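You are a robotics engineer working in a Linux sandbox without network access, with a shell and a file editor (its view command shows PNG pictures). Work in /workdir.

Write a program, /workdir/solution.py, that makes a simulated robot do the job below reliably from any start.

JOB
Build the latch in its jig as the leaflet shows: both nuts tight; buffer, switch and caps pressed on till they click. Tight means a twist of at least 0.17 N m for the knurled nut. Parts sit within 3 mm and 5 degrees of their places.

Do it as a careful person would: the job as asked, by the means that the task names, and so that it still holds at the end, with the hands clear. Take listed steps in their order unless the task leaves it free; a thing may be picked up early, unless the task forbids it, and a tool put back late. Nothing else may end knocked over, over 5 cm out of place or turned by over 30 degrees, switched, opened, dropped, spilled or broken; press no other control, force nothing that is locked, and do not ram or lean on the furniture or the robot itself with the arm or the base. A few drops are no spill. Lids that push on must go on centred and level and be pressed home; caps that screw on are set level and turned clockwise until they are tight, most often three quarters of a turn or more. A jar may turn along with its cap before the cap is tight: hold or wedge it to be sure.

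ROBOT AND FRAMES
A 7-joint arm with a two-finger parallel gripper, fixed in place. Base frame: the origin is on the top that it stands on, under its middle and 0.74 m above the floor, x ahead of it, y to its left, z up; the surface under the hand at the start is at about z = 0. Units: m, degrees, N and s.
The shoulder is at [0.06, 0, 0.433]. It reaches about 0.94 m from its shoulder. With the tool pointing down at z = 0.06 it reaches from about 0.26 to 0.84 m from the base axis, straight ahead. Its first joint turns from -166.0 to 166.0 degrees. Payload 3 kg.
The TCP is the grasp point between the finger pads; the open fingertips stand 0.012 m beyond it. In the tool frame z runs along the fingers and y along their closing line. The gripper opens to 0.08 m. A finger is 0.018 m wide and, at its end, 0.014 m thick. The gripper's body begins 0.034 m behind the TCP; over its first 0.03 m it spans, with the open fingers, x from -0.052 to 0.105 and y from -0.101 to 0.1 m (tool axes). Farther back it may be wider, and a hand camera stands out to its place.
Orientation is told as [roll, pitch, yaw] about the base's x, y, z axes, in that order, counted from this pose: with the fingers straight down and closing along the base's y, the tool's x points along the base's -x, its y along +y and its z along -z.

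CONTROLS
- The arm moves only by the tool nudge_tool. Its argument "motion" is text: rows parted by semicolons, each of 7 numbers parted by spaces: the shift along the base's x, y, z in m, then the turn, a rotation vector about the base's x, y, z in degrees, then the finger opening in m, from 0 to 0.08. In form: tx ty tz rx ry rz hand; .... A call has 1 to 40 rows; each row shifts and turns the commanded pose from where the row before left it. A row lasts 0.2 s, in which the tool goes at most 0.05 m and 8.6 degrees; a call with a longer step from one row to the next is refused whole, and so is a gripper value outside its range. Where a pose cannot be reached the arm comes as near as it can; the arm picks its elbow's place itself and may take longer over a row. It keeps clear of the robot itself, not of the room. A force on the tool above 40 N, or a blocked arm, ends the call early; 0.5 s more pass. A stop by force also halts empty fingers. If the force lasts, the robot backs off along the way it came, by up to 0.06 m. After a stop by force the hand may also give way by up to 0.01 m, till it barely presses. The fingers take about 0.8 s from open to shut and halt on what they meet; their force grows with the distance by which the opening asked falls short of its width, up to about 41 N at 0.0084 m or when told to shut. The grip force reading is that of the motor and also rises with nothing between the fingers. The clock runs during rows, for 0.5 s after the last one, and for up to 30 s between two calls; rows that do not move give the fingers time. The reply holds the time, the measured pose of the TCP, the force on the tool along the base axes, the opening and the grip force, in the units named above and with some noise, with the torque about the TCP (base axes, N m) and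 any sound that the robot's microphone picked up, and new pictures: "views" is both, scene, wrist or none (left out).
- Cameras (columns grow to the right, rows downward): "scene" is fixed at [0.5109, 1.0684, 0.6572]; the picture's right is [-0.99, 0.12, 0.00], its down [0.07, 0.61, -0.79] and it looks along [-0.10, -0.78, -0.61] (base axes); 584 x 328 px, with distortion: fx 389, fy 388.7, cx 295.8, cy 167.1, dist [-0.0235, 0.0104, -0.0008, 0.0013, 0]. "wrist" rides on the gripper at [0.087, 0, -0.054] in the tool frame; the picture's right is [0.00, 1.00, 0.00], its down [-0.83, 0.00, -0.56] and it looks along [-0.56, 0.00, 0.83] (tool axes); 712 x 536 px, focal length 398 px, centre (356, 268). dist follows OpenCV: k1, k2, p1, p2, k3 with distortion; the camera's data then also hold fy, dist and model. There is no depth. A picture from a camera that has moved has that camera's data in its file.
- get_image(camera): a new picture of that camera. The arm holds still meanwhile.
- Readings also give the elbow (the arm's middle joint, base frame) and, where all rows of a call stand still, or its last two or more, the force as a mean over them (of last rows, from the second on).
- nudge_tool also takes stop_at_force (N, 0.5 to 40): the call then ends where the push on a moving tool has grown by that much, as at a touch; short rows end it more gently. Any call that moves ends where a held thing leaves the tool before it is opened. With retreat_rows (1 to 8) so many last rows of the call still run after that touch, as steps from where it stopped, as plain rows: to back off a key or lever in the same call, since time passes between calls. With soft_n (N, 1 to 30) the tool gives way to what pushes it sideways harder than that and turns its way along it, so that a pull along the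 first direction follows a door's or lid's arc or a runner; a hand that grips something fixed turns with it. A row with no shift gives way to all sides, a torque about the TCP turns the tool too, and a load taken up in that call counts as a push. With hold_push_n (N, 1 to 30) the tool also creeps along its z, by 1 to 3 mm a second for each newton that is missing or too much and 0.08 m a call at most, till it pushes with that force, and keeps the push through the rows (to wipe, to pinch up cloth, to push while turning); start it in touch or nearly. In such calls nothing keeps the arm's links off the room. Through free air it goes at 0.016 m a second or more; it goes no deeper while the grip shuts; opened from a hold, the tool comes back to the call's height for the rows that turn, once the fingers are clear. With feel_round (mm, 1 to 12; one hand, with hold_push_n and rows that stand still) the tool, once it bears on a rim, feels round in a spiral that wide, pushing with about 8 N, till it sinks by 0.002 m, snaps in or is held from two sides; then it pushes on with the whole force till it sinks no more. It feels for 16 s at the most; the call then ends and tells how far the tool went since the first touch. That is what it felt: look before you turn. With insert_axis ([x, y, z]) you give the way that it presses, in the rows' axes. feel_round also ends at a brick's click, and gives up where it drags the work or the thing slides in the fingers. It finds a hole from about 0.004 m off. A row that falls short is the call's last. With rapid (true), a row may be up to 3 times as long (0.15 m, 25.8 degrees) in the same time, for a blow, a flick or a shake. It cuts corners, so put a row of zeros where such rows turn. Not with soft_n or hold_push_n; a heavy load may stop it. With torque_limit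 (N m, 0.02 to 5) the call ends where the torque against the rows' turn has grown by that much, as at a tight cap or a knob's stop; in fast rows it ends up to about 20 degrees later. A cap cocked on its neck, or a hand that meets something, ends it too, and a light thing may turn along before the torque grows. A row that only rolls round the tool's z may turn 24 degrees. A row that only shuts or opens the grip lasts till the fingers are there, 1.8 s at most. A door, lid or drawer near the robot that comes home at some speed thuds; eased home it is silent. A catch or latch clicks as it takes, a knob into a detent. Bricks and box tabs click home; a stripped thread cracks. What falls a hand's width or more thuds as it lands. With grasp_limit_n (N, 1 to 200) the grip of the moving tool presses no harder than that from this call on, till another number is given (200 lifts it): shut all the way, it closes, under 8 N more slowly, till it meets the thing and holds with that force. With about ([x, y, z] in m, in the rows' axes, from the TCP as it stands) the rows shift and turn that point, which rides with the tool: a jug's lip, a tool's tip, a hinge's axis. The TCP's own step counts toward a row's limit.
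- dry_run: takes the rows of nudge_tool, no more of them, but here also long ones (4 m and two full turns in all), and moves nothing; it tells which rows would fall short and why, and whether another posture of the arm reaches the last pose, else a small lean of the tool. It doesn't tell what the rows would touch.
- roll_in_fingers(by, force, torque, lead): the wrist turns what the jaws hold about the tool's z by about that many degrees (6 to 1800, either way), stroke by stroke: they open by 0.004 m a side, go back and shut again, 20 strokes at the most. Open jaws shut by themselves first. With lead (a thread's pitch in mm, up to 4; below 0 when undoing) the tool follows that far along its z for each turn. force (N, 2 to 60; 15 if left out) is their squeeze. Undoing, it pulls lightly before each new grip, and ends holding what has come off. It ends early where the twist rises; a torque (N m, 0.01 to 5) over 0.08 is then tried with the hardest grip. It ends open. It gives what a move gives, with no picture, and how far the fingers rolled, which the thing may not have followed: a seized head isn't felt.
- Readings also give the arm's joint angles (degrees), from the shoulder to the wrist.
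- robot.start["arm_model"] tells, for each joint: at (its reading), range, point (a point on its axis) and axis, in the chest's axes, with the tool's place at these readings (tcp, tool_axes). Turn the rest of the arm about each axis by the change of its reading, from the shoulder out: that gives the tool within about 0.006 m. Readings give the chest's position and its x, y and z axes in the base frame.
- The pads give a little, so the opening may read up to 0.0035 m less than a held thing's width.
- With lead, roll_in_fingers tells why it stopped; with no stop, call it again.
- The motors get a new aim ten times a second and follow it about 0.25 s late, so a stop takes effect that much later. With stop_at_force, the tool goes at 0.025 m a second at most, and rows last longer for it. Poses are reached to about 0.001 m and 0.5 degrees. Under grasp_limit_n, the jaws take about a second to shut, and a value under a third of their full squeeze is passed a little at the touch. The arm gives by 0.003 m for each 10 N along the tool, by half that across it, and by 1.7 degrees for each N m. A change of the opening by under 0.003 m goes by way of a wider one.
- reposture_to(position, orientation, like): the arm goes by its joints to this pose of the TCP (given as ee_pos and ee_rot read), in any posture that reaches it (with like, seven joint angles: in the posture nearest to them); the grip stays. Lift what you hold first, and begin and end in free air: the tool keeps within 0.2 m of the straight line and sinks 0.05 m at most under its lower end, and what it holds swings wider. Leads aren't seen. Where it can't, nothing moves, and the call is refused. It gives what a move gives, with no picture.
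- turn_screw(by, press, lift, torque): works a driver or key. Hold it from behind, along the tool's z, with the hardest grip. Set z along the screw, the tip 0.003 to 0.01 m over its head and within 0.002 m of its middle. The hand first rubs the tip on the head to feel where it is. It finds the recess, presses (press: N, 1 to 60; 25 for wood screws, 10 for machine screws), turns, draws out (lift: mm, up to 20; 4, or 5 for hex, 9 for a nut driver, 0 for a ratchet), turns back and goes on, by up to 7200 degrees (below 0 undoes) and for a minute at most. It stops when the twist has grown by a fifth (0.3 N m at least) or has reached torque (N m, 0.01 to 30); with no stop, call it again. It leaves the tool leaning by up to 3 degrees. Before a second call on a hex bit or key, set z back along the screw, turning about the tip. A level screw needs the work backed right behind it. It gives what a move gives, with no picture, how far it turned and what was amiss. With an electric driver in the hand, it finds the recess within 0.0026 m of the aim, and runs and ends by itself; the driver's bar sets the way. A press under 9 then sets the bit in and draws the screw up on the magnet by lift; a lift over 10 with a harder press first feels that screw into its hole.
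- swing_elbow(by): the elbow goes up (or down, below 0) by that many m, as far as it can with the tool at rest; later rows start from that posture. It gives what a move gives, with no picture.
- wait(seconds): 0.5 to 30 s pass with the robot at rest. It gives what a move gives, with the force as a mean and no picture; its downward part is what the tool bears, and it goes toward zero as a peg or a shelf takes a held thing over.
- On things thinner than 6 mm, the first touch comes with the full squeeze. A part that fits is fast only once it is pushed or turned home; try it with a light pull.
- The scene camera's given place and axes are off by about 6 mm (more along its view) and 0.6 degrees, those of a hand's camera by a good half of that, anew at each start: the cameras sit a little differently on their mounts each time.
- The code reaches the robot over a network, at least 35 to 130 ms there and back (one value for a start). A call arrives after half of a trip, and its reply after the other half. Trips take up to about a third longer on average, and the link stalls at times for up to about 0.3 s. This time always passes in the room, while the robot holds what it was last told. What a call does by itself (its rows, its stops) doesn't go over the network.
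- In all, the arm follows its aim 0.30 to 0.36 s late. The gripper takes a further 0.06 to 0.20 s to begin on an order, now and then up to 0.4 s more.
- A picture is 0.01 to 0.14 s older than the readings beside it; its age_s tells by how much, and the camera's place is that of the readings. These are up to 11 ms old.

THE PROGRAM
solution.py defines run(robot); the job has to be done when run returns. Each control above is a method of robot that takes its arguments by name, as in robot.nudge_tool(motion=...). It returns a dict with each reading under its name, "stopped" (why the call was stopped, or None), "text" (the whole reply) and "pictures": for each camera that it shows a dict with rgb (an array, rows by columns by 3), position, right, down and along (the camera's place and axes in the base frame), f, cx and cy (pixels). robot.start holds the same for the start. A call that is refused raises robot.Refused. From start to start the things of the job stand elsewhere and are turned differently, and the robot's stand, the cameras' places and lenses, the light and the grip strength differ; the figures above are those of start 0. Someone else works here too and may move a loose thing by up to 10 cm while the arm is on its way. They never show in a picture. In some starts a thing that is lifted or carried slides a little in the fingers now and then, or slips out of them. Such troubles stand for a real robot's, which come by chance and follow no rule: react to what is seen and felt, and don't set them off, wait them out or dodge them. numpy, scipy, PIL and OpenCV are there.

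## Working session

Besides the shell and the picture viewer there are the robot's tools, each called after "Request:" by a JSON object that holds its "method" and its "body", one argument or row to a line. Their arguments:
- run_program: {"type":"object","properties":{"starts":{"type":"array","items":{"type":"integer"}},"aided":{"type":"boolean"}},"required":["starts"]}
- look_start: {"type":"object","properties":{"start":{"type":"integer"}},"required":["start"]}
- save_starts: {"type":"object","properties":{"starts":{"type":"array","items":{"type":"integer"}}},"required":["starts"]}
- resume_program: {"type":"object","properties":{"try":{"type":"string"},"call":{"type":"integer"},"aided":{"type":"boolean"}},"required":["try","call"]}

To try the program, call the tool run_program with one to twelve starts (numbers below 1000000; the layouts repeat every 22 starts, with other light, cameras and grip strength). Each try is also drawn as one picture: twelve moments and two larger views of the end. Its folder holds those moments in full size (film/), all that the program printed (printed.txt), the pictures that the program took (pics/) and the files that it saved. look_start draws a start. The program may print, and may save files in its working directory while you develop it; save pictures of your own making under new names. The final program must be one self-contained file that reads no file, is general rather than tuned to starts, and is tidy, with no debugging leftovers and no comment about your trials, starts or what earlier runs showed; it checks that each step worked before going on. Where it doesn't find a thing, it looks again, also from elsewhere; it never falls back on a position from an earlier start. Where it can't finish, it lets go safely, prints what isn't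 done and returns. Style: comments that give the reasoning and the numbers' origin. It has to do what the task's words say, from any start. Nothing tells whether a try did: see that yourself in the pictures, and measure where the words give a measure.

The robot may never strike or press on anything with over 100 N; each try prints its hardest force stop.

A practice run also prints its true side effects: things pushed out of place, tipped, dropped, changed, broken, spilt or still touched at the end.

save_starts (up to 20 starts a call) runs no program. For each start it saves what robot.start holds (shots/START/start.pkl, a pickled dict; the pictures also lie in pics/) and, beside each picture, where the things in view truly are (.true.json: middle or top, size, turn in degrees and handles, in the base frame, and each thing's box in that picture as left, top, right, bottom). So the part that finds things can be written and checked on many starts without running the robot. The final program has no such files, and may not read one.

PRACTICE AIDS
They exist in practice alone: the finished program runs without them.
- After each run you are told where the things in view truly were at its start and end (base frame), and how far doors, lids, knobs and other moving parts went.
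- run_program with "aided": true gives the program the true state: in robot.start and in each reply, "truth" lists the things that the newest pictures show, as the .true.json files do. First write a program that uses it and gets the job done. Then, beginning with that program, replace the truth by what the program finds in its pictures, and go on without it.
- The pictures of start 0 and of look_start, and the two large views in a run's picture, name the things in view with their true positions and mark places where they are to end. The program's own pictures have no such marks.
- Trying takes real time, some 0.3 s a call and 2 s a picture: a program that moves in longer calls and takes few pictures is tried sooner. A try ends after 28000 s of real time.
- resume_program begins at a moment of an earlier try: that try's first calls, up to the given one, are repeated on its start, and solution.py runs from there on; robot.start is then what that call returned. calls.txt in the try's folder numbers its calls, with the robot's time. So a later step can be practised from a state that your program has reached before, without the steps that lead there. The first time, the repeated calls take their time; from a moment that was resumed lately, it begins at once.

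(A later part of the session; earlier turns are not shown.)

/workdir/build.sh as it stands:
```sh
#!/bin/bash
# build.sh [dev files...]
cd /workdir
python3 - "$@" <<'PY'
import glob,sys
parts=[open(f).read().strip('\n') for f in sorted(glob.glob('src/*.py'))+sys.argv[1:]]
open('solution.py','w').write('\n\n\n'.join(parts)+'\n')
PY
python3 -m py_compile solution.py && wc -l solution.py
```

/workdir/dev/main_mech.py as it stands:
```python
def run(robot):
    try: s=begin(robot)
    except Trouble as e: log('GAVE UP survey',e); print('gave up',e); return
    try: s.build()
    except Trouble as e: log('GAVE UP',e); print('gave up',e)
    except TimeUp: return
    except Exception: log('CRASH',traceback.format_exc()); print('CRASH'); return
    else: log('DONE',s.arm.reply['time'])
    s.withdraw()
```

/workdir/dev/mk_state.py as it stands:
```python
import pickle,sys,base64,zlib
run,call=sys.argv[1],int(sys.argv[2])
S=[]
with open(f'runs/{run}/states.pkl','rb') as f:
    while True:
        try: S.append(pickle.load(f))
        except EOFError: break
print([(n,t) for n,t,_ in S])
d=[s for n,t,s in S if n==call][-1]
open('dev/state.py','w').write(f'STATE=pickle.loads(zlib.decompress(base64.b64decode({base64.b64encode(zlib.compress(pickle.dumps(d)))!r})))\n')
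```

```bash
cd /workdir; ls runs | tail -20; python3 dev/mk_state.py 029_start50 82; tail -30 runs/029_start50/log.txt; ./build.sh dev/rec.py dev/state.py dev/main_mech.py
```

```text
021_start35
021_start38
021_start40
021_start41
021_start43
022_start38
023_start38
024_start38
025_start38
026_start38
027_start38
028_start38
029_start44
029_start45
029_start46
029_start48
029_start50
029_start53
029_start54
029_start55
[(27, 'survey'), (39, 'seat back plate'), (45, 'back plate'), (57, 'seat sensor switch'), (63, 'sensor switch'), (73, 'trouble'), (82, 'trouble'), (85, 'trouble'), (88, 'trouble'), (91, 'trouble'), (94, 'trouble'), (97, 'trouble'), (100, 'trouble')]
[63] checkpoint sensor switch
[65] approach rubber buffer False True [470.25   1.23  18.5  -61.23  -0.    -0.  ] 14 22.0 [26.4, 34.9, -17.8, 135.2, 43.5, 15.2, 29.0]
[65]   seen rubber buffer [ 0.28 -0.28  0.  ] [-0.  0. -0.] 0.98
[67] approach rubber buffer True True [470.53   1.2   18.5  -61.2   -0.    -0.  ] 14 22.0 [20.2, 42.4, -11.2, 131.0, 47.7, 10.6, 24.3]
[67]   seen rubber buffer [-0.11 -0.13 -0.  ] [-0. -0.  0.] 0.98
[69] shut 13.3 14 33.0 [-0.2, 0.8, 0.6] middle [-2.91 -0.01  9.44] moved [ 0.44 -0.56  0.  ] [ 0. -0. -0.] 0.97
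[72]   grip 13.3 [0. 0. 0.] moved [-0.   -0.01  0.02] [-0.1  -0.19  0.  ] 0.93
[72]   plate [-0.07  0.01] 0.26 0.84 577
[72] over [440.82  10.14  40.19 -54.87   0.43   0.33] early 0.0 room -0.2 [31.4, 31.8, -13.4, 140.8, 43.2, 10.8, 21.9]
[73]    stopped: stopped in row 13: the held thing left the tool; the commanded pose is now the measured one
[73] TROUBLE a part slipped out of the fingers [492.   77.9  56.5] 0.2
[73] checkpoint trouble
[82]   stray rubber buffer (array([495.46,  75.77,  34.  ]), 5, 0.21)
[82]   stray rubber buffer (array([481.49,  80.23,  30.85]), 90, 0.84)
[82] examined rubber buffer [492.  78.  57.] 3 (array([481.48,  80.23,  30.88]), 90, 0.84, False)
[82] TROUBLE the rubber buffer cannot be reached [488.9  77.2 135.7] 79.69999999999999
[82] checkpoint trouble
[85] TROUBLE the rubber buffer cannot be reached [488.9  77.2 135.8] 79.69999999999999
[85] checkpoint trouble
[88] TROUBLE the rubber buffer cannot be reached [488.9  77.2 135.8] 79.69999999999999
[88] checkpoint trouble
[91] TROUBLE the rubber buffer cannot be reached [488.9  77.2 135.8] 79.69999999999999
[91] checkpoint trouble
[94] TROUBLE the rubber buffer cannot be reached [488.9  77.2 135.8] 79.69999999999999
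[94] checkpoint trouble
[97] TROUBLE the rubber buffer cannot be reached [488.9  77.2 135.8] 79.69999999999999
[97] checkpoint trouble
[100] TROUBLE the rubber buffer cannot be reached [488.9  77.2 135.8] 79.69999999999999
[100] checkpoint trouble
[100] GAVE UP the rubber buffer cannot be reached
2234 solution.py
```

```bash
cd /workdir; cat src/c_kit.py src/f_stray.py
```

```text
# ---------------------------------------------------------------------------------------------
# The kit. Sizes are measured from calibrated close views of the parts and by touch, to about 0.2 mm.
# The jig's frame is the leaflet's "from above" picture: x to the right, y away from the label,
# origin on the bench under the jig's middle. A part's own frame is parallel to it when assembled.
# ---------------------------------------------------------------------------------------------

DECK = 20.0                                    # top of the jig
SHEET = 3.0                                    # thickness of both plates and of the lever
DOWELS = [(-45, 19), (57, 15)]                 # locate the back plate on the jig
STRIKER = (-4, -12)
STUDS = [(-61, 9), (60, -13)]
PIVOTS = [(-28, 2), (30, 6)]
BUFFER_PIN = (-4, 17)
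SWITCH_PINS = [(-62, -17), (-50, -17)]
PAWL_PIN = (-13, -16)                          # from the pawl's pivot
LEVER_ANGLE = 50.9                             # the line from the pawl's pin through its pivot
LABEL = (-45, -50.15, 45, -37.15)


def pin(x, y, r, z0, z1, chamfer):
    return Turned(x, y, (r, z0), (r, z1 - chamfer), (r - chamfer, z1), (0, z1))


def tube(r, bore, height):
    """Its edges are rounded, so its outlines lie a little inside the true ends."""
    return Turned(0, 0, (r, 0.2), (r, height - 0.3), (bore, height - 0.3), (bore, 0.2))


def along_lever(points):
    return [tuple(p[:2]) for p in apply(pose(yaw=LEVER_ANGLE), [(x, y, 0) for x, y in points])]


PLATE = (arc(66.8, -22.8, 6, -90, 0, 4) + arc(66.8, 22.8, 6, 0, 90, 4) + arc(-66.8, 22.8, 6, 90, 180, 4)
         + arc(-66.8, -22.8, 6, 180, 270, 4) + [(-15.8, -28.8), (-10.8, -20.8)] + arc(*STRIKER, 6.8, 180, 0, 9)
         + [(2.8, -20.8), (7.8, -28.8)])
CLAW = [(-13.5, -0.2), (-11.6, -9.1), (-2.9, -18.6), (6.3, -25.8), (16.2, -28.8), (35.9, -28.6), (37.7, -25.9),
        (37.9, -20.2), (22.1, -20.2), (18.9, -18.1), (17.5, -13.8), (18.7, -9.9), (21.7, -7.7), (33.0, -7.2),
        (34.6, -5.2), (32.0, 0.8), (17.9, 5.8), (8.8, 11.9), (0.0, 13.8), (-8.8, 9.7)]
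PAWL = arc(0, 0, 11.75, 0, 160, 10) + [(-18.1, -13.3), (-26.7, -13.3), (-26.9, -16.6), (-21.9, -21.8),
                                       (-11.2, -21.7), (8.9, -8.1), (15.9, -9.7), (17.7, -4.0)]
LEVER = along_lever(arc(-20.6, 0, 6.2, 98, 262, 9) + arc(0, 0, 9.2, 262, 273, 2)
                    + arc(40.1, 0, 6.9, 273, 447, 9) + arc(0, 0, 9.2, 87, 98, 2))

# The jig's edges are rounded, so only its outlines count, and those lie 0.3 mm inside the block.
JIG = Shape(Prism(0.3, DECK - 0.3, rectangle(-104.5, -51.55, 104.5, 51.55)), pin(*STRIKER, 4.95, DECK, 37, 1.7),
            *[pin(*p, 3.95, DECK, 29, 1.7) for p in DOWELS],
            marks=[Prism(DECK + 0.35, DECK + 0.4, rectangle(*LABEL))], step=1.5, creases=False)
BOLTS = Shape(*[Turned(x, y, (7.5, DECK), (7.5, DECK + 1.5), (5.8, DECK + 1.5), (5.8, DECK + 7), (0, DECK + 7))
                for x in (-92, 92) for y in (-39, 39)], step=1.5)

# The leaflet is an A3 card (420 mm wide) that leans back on a prop; its frame lies in the middle
# of its lower edge, with y towards the prop.
LEAFLET_WIDTH, LEAFLET_HEIGHT, LEAFLET_LEAN, LEAFLET_DEPTH = 420.0, 268.0, 25.0, 195.0


class Grip:
    """Where the pads take a part, in its own frame."""

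    def __init__(self, x, y, angle, width, tip, early=0.0, aside=0.0):
        self.place = np.array([x, y, 0.0])
        self.angle = angle       # of the closing line; None on something round
        self.width = width
        self.tip = tip           # height of the fingertips over the part's foot
        self.early = early       # how far above its seat it may be let go if the fingers lack room
        self.aside = aside       # how far from the pads' middle it is held


class Kind:
    def __init__(self, name, count, colour, period, shape, grips, spare_grips=(), dark=None, reversible=False):
        self.name, self.count, self.colour, self.shape = name, count, colour, shape
        self.dark = dark                       # tells the two plates apart, which share an outline
        self.period = period                   # degrees after which it looks the same; 0 if round
        self.reversible = reversible           # whether it is the same upside down
        self.grips = list(grips)               # leave room for the fingers in the latch
        self.spare_grips = list(spare_grips)   # only for moving it to a better spot on the bench


BACK = Kind("back plate", 1, "grey", 360, Shape(
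    Prism(0, SHEET, PLATE, *[hole(*p, 4.75) for p in DOWELS]), Prism(SHEET, 20.8, rectangle(-35.7, 26.3, 45.6, 28.8)),
    *[pin(*p, 2.9, SHEET, 37.2, 1.0) for p in STUDS],
    pin(*PIVOTS[0], 2.95, SHEET, 34.3, 1.2), pin(*PIVOTS[1], 2.95, SHEET, 37.2, 1.2),
    *[pin(*p, 2.4, SHEET, 10.8, 0.6) for p in SWITCH_PINS + [BUFFER_PIN]], step=1.3),
    [Grip(12, 27.55, 90, SHEET, 5)],
    [Grip(*p, None, 6, 15) for p in PIVOTS], dark=True)
SWITCH = Kind("sensor switch", 1, "blue", 180, Shape(
    Prism(0.1, 15.9, rectangle(-11.8, -6.3, 11.8, 6.3)),
    *[Prism(15.9, 18.7, rectangle(x - 2, -0.4, x + 2, 0.4)) for x in (-7, 0, 7)], step=0.7),
    [Grip(0, 0, 0, 24, 3)], [Grip(0, 0, 90, 12.6, 3)])
# At the buffer's place a finger only just fits between the plate's wall and the left pivot, off centre.
BUFFER = Kind("rubber buffer", 1, "red", 0,
              Shape(Turned(0, 0, (6.95, 0.3), (6.95, 12.6), (5.45, 15.1), (0, 15.1)), step=0.7),
              [Grip(0, 0, None, 14, 6.5, aside=side) for side in (1.6, -1.6)])
BUSH = Kind("flanged bush", 2, "brass", 0, Shape(
    Turned(0, 0, (10, 0), (10, 2), (6.5, 2), (6.5, 18.5), (5.55, 19.5), (3.3, 19.5), (3.3, 0)), step=0.7),
    [Grip(0, 0, None, 13, 8, early=8)])
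# Only the claw's long diagonal leaves room for the fingers, and one of them then stands over a dowel:
# the claw is let go just above its seat, by when it is well on its bush and round the striker.
FORK = Kind("forked claw", 1, "grey", 360, Shape(Prism(0, 8.8, CLAW, hole(0, 0, 7.05))),
            [Grip(13.7, -9.2, 141, 58.8, 2, early=6)],
            [Grip(*place, 2) for place in ((13, -10, 65, 34.6), (10.6, -3, 174, 48.4), (12.7, -12.6, 12, 46),
                                           (19.3, -13, 48, 37.5), (-2.5, -0.2, 60, 32.3), (28.8, -13.1, 84, 33.4),
                                           (1.1, -9.8, 108, 45.6), (14.9, -6.7, 156, 57.2))])
CATCH = Kind("pawl", 1, "brass", 360, Shape(Prism(0, 8.8, PAWL, hole(0, 0, 7.05)), pin(*PAWL_PIN, 2.45, 8.8, 27, 1.1)),
             [Grip(*PAWL_PIN, None, 5, 14)],
             [Grip(-4.4, -10.6, 36, 43.5, 2), Grip(4.2, 0.1, 108, 25.9, 2), Grip(-8.2, -7.3, 132, 23.1, 2)])
SPRING = Kind("coil spring", 2, "brass", 0, Shape(tube(9.45, 7.1, 8.8), step=0.7),
              [Grip(0, 0, None, 19, 2, early=5)], reversible=True)
SLEEVE = Kind("spacer sleeve", 2, "grey", 0, Shape(tube(7, 3.3, 19.8), step=0.7),
              [Grip(0, 0, None, 14, 9)], reversible=True)
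COVER = Kind("cover plate", 1, "grey", 360, Shape(
    Prism(0, SHEET, PLATE, *[hole(*p, 3.95) for p in STUDS + PIVOTS], hole(*np.add(PIVOTS[1], PAWL_PIN), 5.85)),
    Prism(SHEET, 20, rectangle(-22, 26.5, 17.8, 28.8)), step=1.3),
    [Grip(-2, 27.65, 90, SHEET, 5)], [Grip(-2, 27.65, 0, 40, 5)], dark=False)
# A nut is held by its upper half, so that the turning fingers pass over the left pivot.
NUT = Kind("knurled nut", 2, "grey", 0, Shape(
    Turned(0, 0, (8, 0), (8, 5), (12, 5), (12, 14.9), (3.5, 14.9), (3.5, 0)), step=0.8),
    [Grip(0, 0, None, 24, 9)])
RELEASE = Kind("release lever", 1, "red", 360, Shape(
    Prism(0, SHEET, LEVER, hole(0, 0, 3.85), hole(*PAWL_PIN, 3.4)),
    Prism(SHEET, 20.5, along_lever(rectangle(29.6, -1.3, 44.4, 1.3)))),
    [Grip(*along_lever([(37, 0)])[0], LEVER_ANGLE + 90, SHEET, 5)],
    [Grip(*along_lever([(37, 0)])[0], LEVER_ANGLE, 15, 5)])
CAP = Kind("push cap", 2, "orange", 0,
           Shape(Turned(0, 0, (7.95, 0.3), (7.95, 11.5), (5.9, 14.5), (0, 14.5)), step=0.7), [Grip(0, 0, None, 16, 4)])
KINDS = [BACK, SWITCH, BUFFER, BUSH, FORK, CATCH, SPRING, SLEEVE, COVER, NUT, RELEASE, CAP]
# ---------------------------------------------------------------------------------------------
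# Finding a part that has fallen, and may lie anyhow: on its side, upside down, or against something
# ---------------------------------------------------------------------------------------------

# The likeness of a true pose is mostly 0.65 to 0.85, and that of a wrong one under 0.55.
LIKE, BARELY_LIKE = 0.6, 0.5


class Clues:
    """The edges in a view that may belong to a stray part: those next to its colour that none of
    the known shapes accounts for, sorted by direction."""
    DIRECTIONS = 6
    UNKNOWN = 0.2       # what a hidden or accounted-for pixel counts; a good edge counts about 0.7

    def __init__(self, view, colour, known):
        self.view, self.maps = view, {}
        taken = np.zeros_like(view.blind)
        for shape, at in known:
            pixels = view.project(apply(at, shape.points))
            taken[tuple(np.rint(pixels[view.inside(pixels)]).astype(int).T[::-1])] = 1
        self.taken = (spread(taken, 3) | view.blind) > 0
        tensor = view.gradients()
        total = tensor[..., 0] + tensor[..., 2] + 1e-3
        steepness = np.sqrt(total)
        self.strength = (np.maximum(steepness - Fit.STEEP / 2, 0) / (steepness + Fit.STEEP)
                         * spread(view.colours[colour].astype(np.uint8), 2) * ~self.taken)
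        along = [heading(180 * i / self.DIRECTIONS) for i in range(self.DIRECTIONS)]
        self.edges = [(self.strength * (tensor @ (x * x, x * y, y * y) / total) ** 2).astype(np.float32) for x, y, _ in along]

    def density(self, spots, radius):
        """How much there is of them within about this radius of each spot; -1 out of sight."""
        view = self.view
        blur = 0.6 * radius * view.scale(spots.mean((0, 1)))
        weights = [cv2.GaussianBlur(image.astype(np.float32), (0, 0), blur) for image in (self.strength, ~self.taken)]
        pixels = view.project(spots)
        strength, free = (view.sample(image, pixels) for image in weights)
        return np.where(view.inside(pixels) & (free > 0.15), strength / (free + 0.3), -1)

    def scores(self, shape, at, poses, slack):
        """How well a shape's edges meet them, give or take `slack` mm, at each of many poses near this one."""
        view = self.view
        reach = max(1, round(slack * view.scale(apply(at, shape.middle))))
        if reach not in self.maps:
            maps = [np.maximum(cv2.blur(spread(edges, reach), (reach | 1,) * 2), self.UNKNOWN * self.taken) for edges in self.edges]
            self.maps[reach] = np.pad(maps, ((0, 0), (1, 1), (1, 1)), constant_values=self.UNKNOWN)
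        k, _ = shape.seen_edges(apply(inv(at), view.eye))
        k = k[::math.ceil(len(k) / (50 if slack > 1.5 else 120))]
        along = view.directions(shape, at, k)
        sort = np.rint(np.arctan2(along[:, 1], along[:, 0]) / np.pi * self.DIRECTIONS).astype(int) % self.DIRECTIONS
        pixels = view.project(shape.points[k] @ poses[:, :3, :3].transpose(0, 2, 1) + poses[:, None, :3, 3])
        columns, rows = np.moveaxis(np.clip(pixels + 1.5, 0, view.size + 1).astype(int), -1, 0)
        return self.maps[reach][sort, rows, columns].mean(1)


def attitudes(kind):
    """Turns about 20 degrees apart that cover all the ways a part may lie. The plates are too wide to overturn."""
    for lean in range(0, 41 if kind.dark is not None else 91 if kind.reversible else 181, 18):
        for towards in np.linspace(0, 360, max(1, round(18 * math.sin(math.radians(lean)))), endpoint=False):
            for yaw in np.arange(0, max(kind.period, 1), 20):
                yield screw(turn=lean * heading(towards)) @ pose(yaw=yaw) @ pose(*-kind.shape.middle)


def likely_spots(clues, shape, near, reach=170.0):
    """Places round `near`, the likeliest first, at which all the views that show them have unexplained edges."""
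    step = max(3.0, shape.size / 6)
    x, z = np.arange(-reach, reach, step), np.arange(4.0, 75, step)
    spots = np.stack(np.meshgrid(near[0] + x, near[1] + x, z), -1).reshape(len(x), -1, 3)
    densities = np.array([clue.density(spots, shape.size) for clue in clues]).reshape(len(clues), -1)
    seen, spots = densities >= 0, spots.reshape(-1, 3)
    worth = (np.sqrt(np.maximum(densities, 0)).sum(0) / np.maximum(seen.sum(0), 2)
             * np.where(seen, densities, 1).min(0) ** 0.25 * (seen.sum(0) >= min(2, len(clues))))
    worth /= 1 + np.square(np.linalg.norm((spots - near)[:, :2], axis=1) / 120)
    while worth.max() > 0.01:
        spot = spots[np.argmax(worth)]
        yield spot
        worth[np.linalg.norm((spots - spot) * (1, 1, 0.4), axis=1) < 1.2 * shape.size] = 0


def search_spot(clues, kind, spot):
    """Poses of a part round a spot that suit the clues: tried on a grid, then refined by ever smaller random steps."""
    shape, slack, chance = kind.shape, kind.shape.size / 6, np.random.default_rng(0)

    def best_of(at, poses):
        poses[:, 2, 3] -= np.minimum((poses[:, 2, :3] @ shape.hull.T).min(1) + poses[:, 2, 3], 0)      # not into the bench
        scores = sum(clue.scores(shape, at, poses, slack) for clue in clues)
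        return scores.max(), poses[np.argmax(scores)]

    grid = np.array([pose(*spot + np.multiply(cell, (1.3, 1.3, 2)) * slack) for cell in itertools.product(range(-2, 3), repeat=3)])
    found = [best_of(pose(*spot) @ turn, grid @ turn) for turn in attitudes(kind)]
    for keep in (40, 20, 10, 6):
        found.sort(key=lambda entry: -entry[0])
        moves = np.tile(np.eye(4), (400, 1, 1))
        moves[1:, :3, :3] = Rotation.from_rotvec(chance.normal(0, 0.8 * slack / shape.size, (399, 3))).as_matrix()
        moves[1:, :3, 3] = chance.normal(0, 0.6 * slack, (399, 3))
        slack = max(0.55 * slack, 0.5)
        frames = [(pose(*apply(at, shape.middle)), at) for _, at in found[:keep]]
        found = [best_of(at, frame @ moves @ inv(frame) @ at) for frame, at in frames]
    return [at for _, at in found]


def likeness(views, kind, at, screens):
    """How well a part's edges and colour show at this pose, from 0 to 1. One view alone earns only half."""
    shape, scores = kind.shape, []
    for view in views:
        k, _ = view.edges_of(shape, at, screens)
        if len(k) > 0.4 * len(shape.seen_edges(apply(inv(at), view.eye))[0]):
            pixels = view.project(apply(at, shape.points[k]))
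            offsets, steepness = view.edge_offsets(pixels, view.directions(shape, at, k)[:, ::-1] * (1, -1), 2)
            colour = share_of(view, Thing(kind, at), view.colours[kind.colour])[0]
            scores.append(np.mean(steepness / (steepness + Fit.STEEP / 2) * np.exp(-0.5 * offsets ** 2)) * min(1, 0.4 + colour))
    return sum(scores) / max(len(scores), 2)


def verify(views, kind, at, screens):
    """Fits a part, free to move in all ways, to several views."""
    at = Fit(views, kind.shape, at, (2, 2, 2, 6, 6, 6), reaches=(4, 3, 2, 2, 1.5), screens=screens).at
    at = Fit(views, kind.shape, at, (1, 1, 1, 3, 3, 3), reaches=(1.5, 1.5), screens=screens).at
    return Thing(kind, at, likeness(views, kind, at, screens), 2.0)


def brought_to_rest(views, thing, screens):
    """Pictures leave a small part's lean open by several degrees, but one that lies still does so on a
    face of its hull. Returns the part lying so, unless that suits the views clearly worse."""
    kind, shape, at = thing.kind, thing.kind.shape, thing.at
    if kind.reversible and lean_of(at) > 90:
        at = at @ screw((0, 0, shape.low[2] + shape.high[2]), (180, 0, 0))
    faces = ConvexHull(shape.hull).equations
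    normals = faces[:, :3] @ at[:3, :3].T
    angles = np.degrees(np.arccos(np.clip(-normals[:, 2], -1, 1)))
    i = np.argmin(-faces @ np.r_[shape.middle, 1] + 0.05 * angles + 100 * (angles > 15))
    centre = pose(*thing.middle)
    rest = centre @ turn_onto(normals[i], (0, 0, -1)) @ inv(centre) @ at
    foot = rest[2, 3] if lean_of(rest) < 1 else apply(rest, shape.hull)[:, 2].min()
    on_bench = foot < 2.5
    rest = Fit(views, shape, shifted(rest, z=-foot * on_bench), (2, 2, 0 if on_bench else 2, 0, 0, 6),
               reaches=(3, 2, 1.5), screens=screens).at
    score = likeness(views, kind, rest, screens)
    return Thing(kind, rest, max(score, thing.score), 2.0) if score > thing.score - 0.08 else Thing(kind, at, thing.score, 2.0)


def find_stray(views, kind, near, latch, others, goal):
    """The likeliest part of this kind, however it lies, that is none of the `others` and no part of
    the latch; or None. It may well have slid down to its goal by itself, so that is tried first."""
    clues = [Clues(view, kind.colour, latch + [(thing.kind.shape, thing.at) for thing in others]) for view in views]
    taken = [thing.middle for thing in others if thing.kind is kind]
    taken += [apply(at, shape.middle) for shape, at in latch if shape is kind.shape]
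    spots, best = itertools.islice(likely_spots(clues, kind.shape, near), 4), None
    for poses in itertools.chain([[goal]], (search_spot(clues, kind, spot) for spot in spots)):
        things = [verify(views, kind, at, latch) for at in poses] + [best]
        best = max((thing for thing in things if thing and all(np.linalg.norm(thing.middle - place) > 4 for place in taken)),
                   key=lambda thing: thing.score, default=None)
        log('  stray', kind.name, best and (best.middle, round(lean_of(best.at)), round(best.score, 2)))
        if best and best.score > LIKE:
            break
    return brought_to_rest(views, best, latch) if best and best.score > BARELY_LIKE else None


def odd_patches(view, kind, others):
    """Places on the bench where a view has a patch of a kind's colour, and of about its size, that none of the `others` covers."""
    covered = view.blind.copy()
    for thing in others:
        if view.inside(view.project(thing.middle), -100):
            covered |= spread(view.silhouette(thing.kind.shape, thing.at), 3)
    mask = cv2.morphologyEx((view.colours[kind.colour] > covered).astype(np.uint8), cv2.MORPH_OPEN, np.ones((3, 3)))
    _, _, boxes, middles = cv2.connectedComponentsWithStats(mask)
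    for area, middle in zip(boxes[1:, 4], middles[1:]):
        place = view.on_level(middle, 8)
        if view.scale(place) > 0.7 and 0.25 < area / view.scale(place) ** 2 / kind.shape.area < 4:
            yield place
```

Request:
{"method": "resume_program", "body": {
  "try": "029_start50",
  "call": 82
}}

```text
start 50: the program ran to its end; ended at 1472 s after 608 calls; force stops 0; side effects: none; picture: runs/030_start50/film.png
truly, at the start (base frame, m): back plate middle [0.694, 0.25, 0.019], turned 18.0 degrees; forked claw middle [0.299, 0.073, 0.005], turned 11.0 degrees; pawl middle [0.305, 0.241, 0.014], turned 24.0 degrees; flanged bush middle [0.525, 0.387, 0.01], turned 88.0 degrees; coil spring middle [0.297, -0.25, 0.004], turned 8.0 degrees; spacer sleeve middle [0.403, 0.141, 0.01], turned -166.0 degrees; flanged bush middle [0.55, 0.323, 0.01], turned -36.0 degrees; coil spring middle [0.437, -0.257, 0.004], turned 7.0 degrees; spacer sleeve middle [0.553, 0.212, 0.01], turned -143.0 degrees; cover plate middle [0.345, -0.107, 0.01], turned 41.0 degrees; release lever middle [0.279, -0.322, 0.011], turned -32.0 degrees; rubber buffer middle [0.531, 0.009, 0.008], turned -163.0 degrees; sensor switch middle [0.348, 0.111, 0.008], turned -88.0 degrees; knurled nut middle [0.44, -0.175, 0.008], turned -99.0 degrees; push cap middle [0.478, 0.289, 0.007], turned -98.0 degrees; knurled nut middle [0.166, -0.225, 0.008], turned -179.0 degrees
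truly, at the end (base frame, m): back plate middle [0.481, 0.085, 0.039], turned -135.0 degrees; forked claw middle [0.488, 0.1, 0.029], turned -134.0 degrees; pawl middle [0.464, 0.067, 0.039], turned -134.0 degrees; spacer sleeve middle [0.53, 0.122, 0.033], turned -114.0 degrees; cover plate middle [0.481, 0.085, 0.053], turned -135.0 degrees; release lever middle [0.465, 0.05, 0.056], turned -133.0 degrees; sensor switch middle [0.508, 0.137, 0.031], turned -135.0 degrees; knurled nut middle [0.429, 0.052, 0.053], turned -97.0 degrees; push cap middle [0.502, 0.104, 0.054], turned -73.0 degrees; knurled nut middle [0.53, 0.122, 0.053], turned -147.0 degrees; push cap middle [0.464, 0.06, 0.057], turned -138.0 degrees; leaflet middle [0.731, -0.083, 0.133], turned -140.0 degrees
```

```bash
cd /workdir; head -70 runs/030_start50/log.txt; grep -E "TROUBLE|MISSED|heard|placed|twists|DONE" runs/030_start50/log.txt
```

```text
[2] approach rubber buffer False False [429.55  10.79  43.33  99.21   0.     0.  ] 19.2050143247925 27.2050143247925 [3.1, 25.2, 4.8, 146.7, -13.7, 8.4, -88.9]
[2]   seen rubber buffer [ 0.09 -0.24 -0.03] [-0.06 -0.19 -1.38] 1.04
[5] approach rubber buffer True False [429.64  10.76  43.32  99.24   0.     0.  ] 19.223629179498232 27.223629179498232 [6.3, 34.7, 1.3, 142.9, -15.6, 2.4, -87.0]
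[5]   seen rubber buffer [ 0.06 -0.07 -0.05] [-0.15 -0.38 -0.24] 1.05
[7] shut 17.2 19.223629179498232 33.1 [1.3, 0.7, 3.6] middle [-0.87  0.48 12.09] moved [ 1.08 -0.12  0.11] [-0.23 -1.12 -1.07] 0.91
[11]   grip 17.2 [0. 0. 0.] moved [-0.02  0.03  0.02] [-0.05 -0.16 -0.  ] 0.92
[13] aside rubber buffer lean 91 [452.9   29.02  19.01  80.78   0.    -0.  ] [-0.03  0.47  0.89] [-0.1, 0.7, 1.3]
[22]   stray rubber buffer (array([495.21,  75.92,  29.76]), 0, 0.0)
[22]   stray rubber buffer (array([455.31, 221.  ,   7.17]), 90, 0.85)
[22] examined rubber buffer [455. 220.   7.] 3 (array([455.29, 220.98,   6.82]), 90, 0.85, False)
[24] approach rubber buffer False False [450.47  29.54  16.64 -47.92 -20.78 -18.76] 14 22.0 [74.2, 44.5, -19.4, 145.4, 46.3, -19.7, 34.1]
[24]   seen rubber buffer [ 0.1  -0.2   0.09] [ 0.1   0.32 -0.12] 1.1
[27] approach rubber buffer True False [450.47  29.51  16.75 -48.01 -20.81 -18.73] 14 22.0 [66.2, 51.3, -15.4, 140.2, 41.5, -23.2, 35.8]
[27]   seen rubber buffer [ 0.3  -0.06  0.33] [ 0.02  0.07 -0.29] 1.1
[29] shut 12.8 14 33.3 [-0.2, 0.1, -0.1] middle [1.39 0.01 8.78] moved [-1.33 -1.65  0.02] [-0.1  -0.48 -0.58] 0.94
[32]   grip 12.8 [0. 0. 0.] moved [ 0.01 -0.01  0.02] [0.08 0.09 0.  ] 0.98
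[34] aside rubber buffer lean 24 [474.94  41.    15.61 -89.71  38.     0.19] [-0.62  1.58  0.69] [0.4, 0.8, 0.8]
[45]   stray rubber buffer (array([495.95,  75.62,  30.7 ]), 0, 0.0)
[45]   stray rubber buffer (array([415.62, 315.47,   7.96]), 1, 0.82)
[45] examined rubber buffer [414. 317.  10.] 3 (array([415.61, 315.48,   7.7 ]), 0, 0.82, True)
[47] approach rubber buffer False True [476.88  41.51  18.5  159.47   0.    -0.  ] 14 22.0 [11.9, 36.6, 21.9, 133.5, -47.7, 17.4, -124.9]
[47]   seen rubber buffer [-0.31 -0.2  -0.  ] [-0.  0.  0.] 0.96
[49] approach rubber buffer True True [476.51  41.52  18.5  159.46   0.     0.  ] 14 22.0 [18.0, 44.0, 15.2, 129.1, -53.4, 13.1, -119.4]
[49]   seen rubber buffer [-0.28 -0.34  0.  ] [ 0. -0. -0.] 0.96
[51] shut 13.0 14 33.4 [0.2, -0.5, 0.7] middle [-2.7   0.06  9.98] moved [-0.16 -0.75  0.  ] [ 0. -0. -0.] 1.0
[54]   grip 13.0 [0. 0. 0.] moved [ 0.01 -0.01  0.1 ] [-0.08 -0.15  0.  ] 0.95
[54]   plate [0.34 0.2 ] 0.07 0.82 582
[54] over [440.81  10.08  40.78 -60.     0.11   0.25] early 0.0 room 0.4 [29.9, 31.7, -12.4, 140.9, 38.7, 10.6, 30.3]
[56] seat err [-1.11  0.73  7.72] [-0.11  0.1   0.12] [-0.6, 0.3, 0.2] height 7.7
[56] checkpoint seat rubber buffer
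[57]   grip 13.0 [0. 0. 0.] moved [ 0.02  0.03 -0.01] [-0.07  0.11 -0.  ] 0.89
[58]    heard: snap
[58]    stopped: stopped in row 3: it sank and bears again, or is held from two sides; the commanded pose is now the measured one
[58] felt err (tool axes) [-0.72  0.43  0.68] height -0.7
[62] placed rubber buffer [-0.07  0.43] -114.85 like 0.78 353.2
[62] checkpoint rubber buffer
[64] approach flanged bush False True [604.43  39.8   20.   -59.8   -0.    -0.  ] 13 21.0 [53.8, 44.5, -12.9, 110.8, 20.4, 26.9, 46.1]
[64]   seen flanged bush [ 1.14 -0.75  0.  ] [-0.  0. -0.] 0.92
[67] approach flanged bush True True [604.82  39.68  20.   -59.68  -0.     0.  ] 13 21.0 [52.9, 51.6, -11.8, 106.4, 23.1, 24.3, 44.2]
[67]   seen flanged bush [0.16 0.36 0.  ] [ 0. -0.  0.] 0.87
[69] shut 12.1 13 32.7 [-0.1, -0.5, 0.6] middle [-0.52 -0.02 10.37] moved [1.28 2.19 0.  ] [0. 0. 0.] 0.65
[72]    stopped: stopped in row 1: the held thing left the tool; the commanded pose is now the measured one
[72] TROUBLE a part slipped out of the fingers [526.7 386.1  49.2] 0.0
[72] checkpoint trouble
[81]   stray flanged bush (array([502.08, 102.73,  32.75]), 0, 0.0)
[81]   stray flanged bush (array([531.15, 400.04,  10.31]), 0, 0.76)
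[81] examined flanged bush [526. 386.  49.] 3 (array([531.18, 400.08,   9.75]), 0, 0.76, True)
[83] approach flanged bush False True [618.12  40.33  20.   155.26   0.     0.  ] 13 21.0 [17.0, 49.0, 22.6, 106.1, -33.8, 31.6, -134.0]
[83]   seen flanged bush [-0.31 -0.   -0.  ] [ 0. -0.  0.] 0.91
[85] approach flanged bush True True [617.89  40.35  20.   155.25  -0.    -0.  ] 13 21.0 [19.2, 55.1, 20.2, 102.4, -35.8, 29.1, -132.7]
[85]   seen flanged bush [-0.68 -0.22  0.  ] [ 0. -0. -0.] 0.89
[87] shut 12.2 13 33.3 [0.0, -0.8, -0.4] middle [ 1.17 -0.01  8.77] moved [ 0.2  -1.49  0.  ] [ 0. -0. -0.] 0.75
[90]   grip 12.2 [0. 0. 0.] moved [ 0.11  0.01 -0.07] [0.03 0.51 0.  ] 0.91
[90]   plate [-0.04  0.01] -0.06 0.86 673
[90] over [454.2   13.28  41.45  86.67   0.53   0.02] early 8.0 room 2.6 [7.8, 30.8, 3.2, 141.0, -11.3, 8.7, -78.5]
[92] seat err [-0.26  0.26  6.05] [0.15 0.18 0.45] [-1.5, 2.7, 1.4] height 6.0
[92] checkpoint seat flanged bush
[95] placed flanged bush [-0.04  0.05] 35.07 like 0.75 425.8
[95] checkpoint flanged bush
[97] approach flanged bush False True [585.82  33.43  20.    86.57   0.    -0.  ] 13 21.0 [23.1, 42.5, 9.0, 115.0, -14.7, 23.6, -77.0]
[97]   seen flanged bush [ 0.54  1.05 -0.  ] [-0. -0. -0.] 0.92
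[99] approach flanged bush True True [586.84  33.48  20.    86.52  -0.    -0.  ] 13 21.0 [24.3, 48.9, 7.7, 111.2, -15.8, 20.9, -76.0]
[99]   seen flanged bush [-0.31  0.15  0.  ] [0. 0. 0.] 0.89
[101] shut 11.9 13 33.0 [-0.7, 0.0, 0.2] middle [ 0.04  0.02 10.91] moved [0.59 0.41 0.  ] [-0. -0.  0.] 0.77
[104]   grip 11.9 [0. 0. 0.] moved [ 0.1   0.02 -0.06] [ 0.06  0.15 -0.  ] 0.96
[104]   plate [ 0.17 -0.14] 0.07 0.87 641
[104] over [408.12   8.35  43.6  136.73   0.24   0.3 ] early 0.0 room 3.2 [-4.9, 27.6, 6.5, 148.1, -31.0, 5.6, -113.3]
[106] seat err [-0.79 -0.08 32.9 ] [-0.05  0.05  0.02] [-0.6, -0.7, -0.1] height 32.9
[106] checkpoint seat flanged bush
[107]   grip 11.9 [0. 0. 0.] moved [ 0.09 -0.05 -0.06] [ 0.05  0.1  -0.  ] 0.97
[58]    heard: snap
[62] placed rubber buffer [-0.07  0.43] -114.85 like 0.78 353.2
[72] TROUBLE a part slipped out of the fingers [526.7 386.1  49.2] 0.0
[95] placed flanged bush [-0.04  0.05] 35.07 like 0.75 425.8
[111] placed flanged bush [-0.18 -1.15] 159.72 like 0.74 468.4
[120] TROUBLE a part slipped out of the fingers [385.2 274.4  47. ] 0.0
[143] placed forked claw [-0.18 -0.31] 1.96 like 0.64 546.7
[157] placed pawl [-0.59  0.01] 2.51 like 0.72 577.6
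[173] placed coil spring [ 0.3  -0.06] -134.97 like 0.73 619.4
[189] placed coil spring [-0.19  0.02] -170.15 like 0.77 656.9
[206] placed spacer sleeve [-0.42 -0.86] 164.69 like 0.88 687.1
[224] placed spacer sleeve [0.02 1.03] 120.23 like 0.9 725.0
[253] placed cover plate [ 0.16 -0.11] 0.48 like 0.62 789.2
[284] placed knurled nut [0.37 0.65] -175.2 like 0.73 847.8
[397]    twists 0.293 32.7 [5, 7, 7, 9, 11, 11, 12, 13, 23, 17, 21, 23, 26, 28, 27, 33]
[417] placed knurled nut [0.27 0.54] 165.2 like 0.78 1100.8
[546]    twists 0.273 32.9 [5, 5, 7, 6, 8, 10, 7, 8, 13, 13, 16, 20, 22, 19, 20, 21, 28, 33]
[567] placed release lever [-0.57  0.39] 0.06 like 0.71 1403.1
[580]    heard: snap
[584] placed push cap [ 0.13 -0.27] 159.95 like 0.77 1434.0
[599]    heard: snap
[603] placed push cap [0.   0.05] 144.99 like 0.73 1466.9
[603] DONE 1466.9
```

View /workdir/runs/030_start50/film.png

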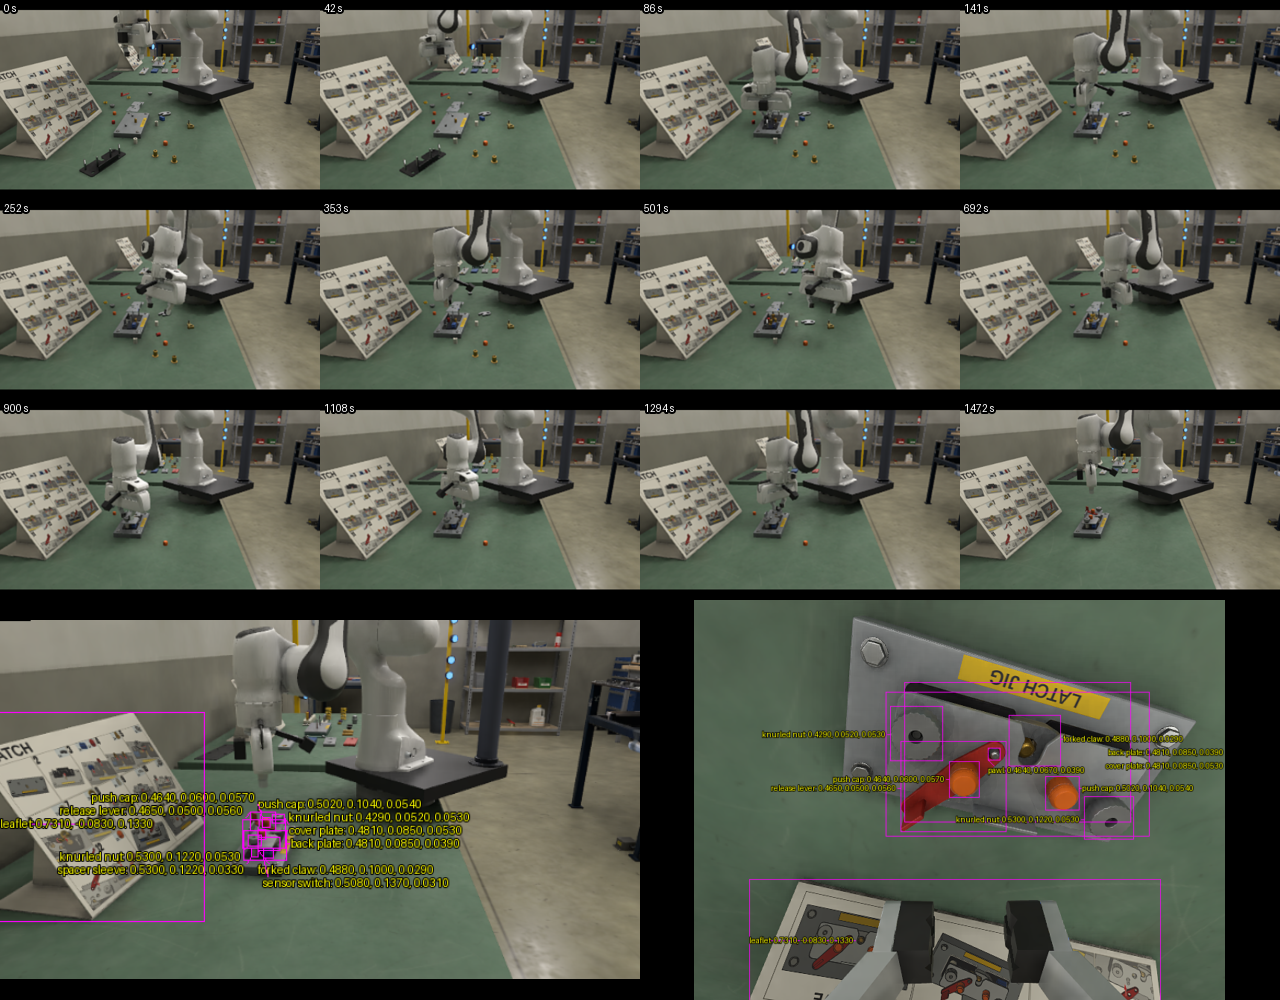

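```bash
cd /workdir; cat src/a_geom.py src/b_shape.py
```

```text
import itertools
import math

import cv2
import numpy as np
from scipy.spatial import ConvexHull, cKDTree
from scipy.spatial.transform import Rotation

# Lengths are millimetres and angles degrees throughout; only the calls to the robot use metres.
# A pose is a 4 x 4 matrix. Heights count from the bench, which touch puts 0.4 mm over the base's origin.
ORIGIN = np.array([0.0, 0.0, 0.4])


def pose(x=0.0, y=0.0, z=0.0, yaw=0.0):
    c, s = math.cos(math.radians(yaw)), math.sin(math.radians(yaw))
    return np.array([[c, -s, 0, x], [s, c, 0, y], [0, 0, 1, z], [0, 0, 0, 1.0]])


def screw(shift=(0, 0, 0), turn=(0, 0, 0)):
    """The pose with this origin and this rotation vector."""
    T = np.eye(4)
    T[:3, :3] = cv2.Rodrigues(np.radians(np.asarray(turn, float)))[0]
    T[:3, 3] = shift
    return T


def inv(T):
    U = np.eye(4)
    U[:3, :3] = T[:3, :3].T
    U[:3, 3] = -T[:3, :3].T @ T[:3, 3]
    return U


def apply(T, points):
    return np.asarray(points, float) @ T[:3, :3].T + T[:3, 3]


def shifted(T, x=0.0, y=0.0, z=0.0):
    return pose(x, y, z) @ T


def turn_between(A, B):
    """Rotation vector, in the outer frame's axes, that turns pose A into pose B."""
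    return Rotation.from_matrix(B[:3, :3] @ A[:3, :3].T).as_rotvec(degrees=True)


def turn_onto(a, b):
    """The least turn that takes the unit vector a onto b."""
    return screw(turn=unit(np.cross(a, b) + (1e-9, 0, 0)) * math.degrees(math.acos(np.clip(np.dot(a, b), -1, 1))))


def yaw_of(T):
    return math.degrees(math.atan2(T[1, 0] - T[0, 1], T[0, 0] + T[1, 1]))


def lean_of(T):
    return math.degrees(math.acos(np.clip(T[2, 2], -1, 1)))


def wrap(angle, period=360.0):
    return (angle + period / 2) % period - period / 2


def unit(v):
    v = np.asarray(v, float)
    return v / (np.linalg.norm(v, axis=-1, keepdims=True) + 1e-12)


def heading(angle):
    return np.array([math.cos(math.radians(angle)), math.sin(math.radians(angle)), 0.0])


def arc(x, y, r, start, end, n):
    a = np.radians(np.linspace(start, end, n))
    return list(zip(x + r * np.cos(a), y + r * np.sin(a)))


def hole(x, y, r):
    return arc(x, y, r, 360, 15, 24)


def rectangle(x0, y0, x1, y1):
    return [(x0, y0), (x1, y0), (x1, y1), (x0, y1)]
# ---------------------------------------------------------------------------------------------
# Shapes
# ---------------------------------------------------------------------------------------------

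def edge_rows(points, tangent, normal_a, normal_b):
    """Edge samples: place, direction and the normals of the two faces that meet there."""
    return np.hstack([np.broadcast_to(np.asarray(v, float), points.shape)
                      for v in (points, tangent, normal_a, normal_b)])


class Prism:
    """An outline (counter-clockwise) with holes (clockwise), drawn up from z0 to z1."""

    def __init__(self, z0, z1, *loops):
        self.z0, self.z1 = z0, z1
        self.loops = [np.array(loop, float) for loop in loops]

    def edges(self, step):
        rows = []
        for loop in self.loops:
            sides = np.roll(loop, -1, 0) - loop
            along = np.c_[unit(sides), np.zeros(len(loop))]
            out = np.cross(along, (0, 0, 1))
            for i, (corner, side) in enumerate(zip(loop, sides)):
                n = max(1, round(np.linalg.norm(side) / step))
                xy = corner + side * (np.arange(n)[:, None] + 0.5) / n
                rows.append(edge_rows(np.c_[xy, np.full(n, self.z1)], along[i], (0, 0, 1), out[i]))
                rows.append(edge_rows(np.c_[xy, np.full(n, self.z0)], along[i], (0, 0, -1), out[i]))
                z = np.arange(self.z0 + step, self.z1 - step / 2, step)
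                if len(z) and along[i - 1] @ out[i] > 0:
                    rows.append(edge_rows(np.c_[np.tile(corner, (len(z), 1)), z], (0, 0, 1), out[i - 1], out[i]))
        return np.vstack(rows)

    def faces(self):
        """Lists of loops that together cover the solid in any picture."""
        tops = [np.c_[loop, np.full(len(loop), self.z1)] for loop in self.loops]
        faces = [tops]
        for top in tops:
            foot = top - (0, 0, self.z1 - self.z0)
            faces += [[quad] for quad in np.stack([top, np.roll(top, 1, 0), np.roll(foot, 1, 0), foot], 1)]
        return faces

    def height(self, x, y):
        inside = np.zeros(x.shape, bool)
        for loop in self.loops:
            for (ax, ay), (bx, by) in zip(loop, np.roll(loop, -1, 0)):
                if ay != by:
                    inside ^= ((ay > y) != (by > y)) & (x < ax + (y - ay) * (bx - ax) / (by - ay))
        return inside * self.z1


class Turned:
    """A profile of (radius, z), from the foot's rim upward and then inward, spun about a vertical axis."""

    def __init__(self, x, y, *profile):
        self.centre = np.array([x, y, 0.0])
        self.profile = np.array(profile, float)

    def ring(self, n, phase=0.0):
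        a = (np.arange(n) + phase) * 2 * np.pi / n
        return np.c_[np.cos(a), np.sin(a), np.zeros(n)]

    def edges(self, step):
        up = np.array([0, 0, 1.0])
        runs = unit(np.diff(self.profile, axis=0))
        normals = [(0, -1)] + [(dz, -dr) for dr, dz in runs] + [(0, -1)]
        rows = []
        for (r, z), a, b in zip(self.profile, normals, normals[1:]):
            if r > 0:
                out = self.ring(max(12, round(2 * np.pi * r / step)))
                rows.append(edge_rows(self.centre + r * out + z * up, np.cross(up, out),
                                      a[0] * out + a[1] * up, b[0] * out + b[1] * up))
        out, before, after = self.ring(36), self.ring(36, -0.5), self.ring(36, 0.5)
        for (r0, z0), (r1, z1), (dr, dz) in zip(self.profile, self.profile[1:], runs):
            n = int((z1 - z0) / step)
            for s in (np.arange(n) + 0.5) / max(n, 1):
                rows.append(edge_rows(self.centre + (r0 + s * (r1 - r0)) * out + (z0 + s * (z1 - z0)) * up,
                                      dr * out + dz * up, dz * before - dr * up, dz * after - dr * up))
        return np.vstack(rows)

    def faces(self):
        rings = [self.centre + r * self.ring(16) + (0, 0, z) for r, z in self.profile]
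        return [[quad] for a, b in zip(rings, rings[1:])
                for quad in np.stack([a, np.roll(a, 1, 0), np.roll(b, 1, 0), b], 1)]

    def height(self, x, y):
        r = np.hypot(x - self.centre[0], y - self.centre[1])
        top = np.zeros(r.shape)
        for (r0, z0), (r1, z1) in zip(self.profile, self.profile[1:]):
            if r1 < r0:
                top = np.maximum(top, ((r <= r0) & (r >= r1)) * (z0 + (r - r0) * (z1 - z0) / (r1 - r0)))
        return top


class Shape:
    """A rigid thing with its foot at z = 0: edges to fit, faces to draw, a height map to hide and hit things."""
    CELL = 0.25

    def __init__(self, *solids, step=1.0, marks=(), creases=True):
        self.solids = solids
        rows = np.vstack([solid.edges(step) for solid in solids + tuple(marks)])
        self.points, self.tangent, self.normal_a, self.normal_b = np.hsplit(rows, 4)
        self.sharp = ((self.normal_a * self.normal_b).sum(1) < 0.75) & creases
        self.low, self.high = self.points.min(0), self.points.max(0)
        self.middle = (self.low + self.high) / 2
        self.radius = np.linalg.norm((self.points - self.middle)[:, :2], axis=1).max()
        self.size = np.linalg.norm(self.points - self.middle, axis=1).max()
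        self.corner = self.low[:2] - 1
        x, y = np.meshgrid(*[np.arange(a, b + 1, self.CELL) for a, b in zip(self.corner, self.high)])
        self.top = np.max([solid.height(x, y) for solid in solids], axis=0).astype(np.float32)
        self.area = (self.top > 0).sum() * self.CELL ** 2
        # Points on the edges and the tops, to keep the hand away from.
        tops = np.dstack([x, y, self.top])[::16, ::16].reshape(-1, 3)
        skin = np.vstack([self.points, tops[tops[:, 2] > 0]])
        self.skin = skin[np.unique(np.rint(skin / (1, 1, 3)), axis=0, return_index=True)[1]]
        faces = [face for solid in solids for face in solid.faces()]
        self.vertices = np.vstack([loop for face in faces for loop in face])
        self.hull = self.vertices[ConvexHull(self.vertices).vertices]
        ends = iter(np.cumsum([len(loop) for face in faces for loop in face]))
        self.faces = [[slice(end - len(loop), end) for loop, end in zip(face, ends)] for face in faces]

    def contains(self, points):
        ij = np.rint((points[..., :2] - self.corner) / self.CELL).astype(int)
        i = np.clip(ij[..., 0], 0, self.top.shape[1] - 1)
        j = np.clip(ij[..., 1], 0, self.top.shape[0] - 1)
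        return (points[..., 2] > 0) & (points[..., 2] < self.top[j, i])

    def hides(self, points, eye):
        """Which of these points (own frame) the shape hides from the eye."""
        way = unit(eye - points)
        way[np.abs(way) < 1e-6] = 1e-6
        a, b = (self.low - points) / way, (self.high - points) / way
        enter, leave = np.maximum(np.minimum(a, b).max(1), 0), np.maximum(a, b).min(1)
        hidden = np.zeros(len(points), bool)
        k = np.flatnonzero(leave > enter)
        if len(k):
            t = enter[k, None] + (leave - enter)[k, None] * np.linspace(0, 1, 40)
            hidden[k] = self.contains(points[k, None] + way[k, None] * t[..., None]).any(1)
        return hidden

    def seen_edges(self, eye):
        """Indices of the edge samples that show from the eye (own frame), and which are outlines."""
        sight = eye - self.points
        a, b = (self.normal_a * sight).sum(1) > 0, (self.normal_b * sight).sum(1) > 0
        k = np.flatnonzero((a != b) | (a & self.sharp))
        # Lift the samples off the surface so that the height map's cells do not hide them.
        lifted = self.points[k] + 0.45 * unit(self.normal_a[k] + self.normal_b[k]) + 0.3 * unit(sight[k])
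        k = k[~self.hides(lifted, eye)]
        return k, (a != b)[k]
```

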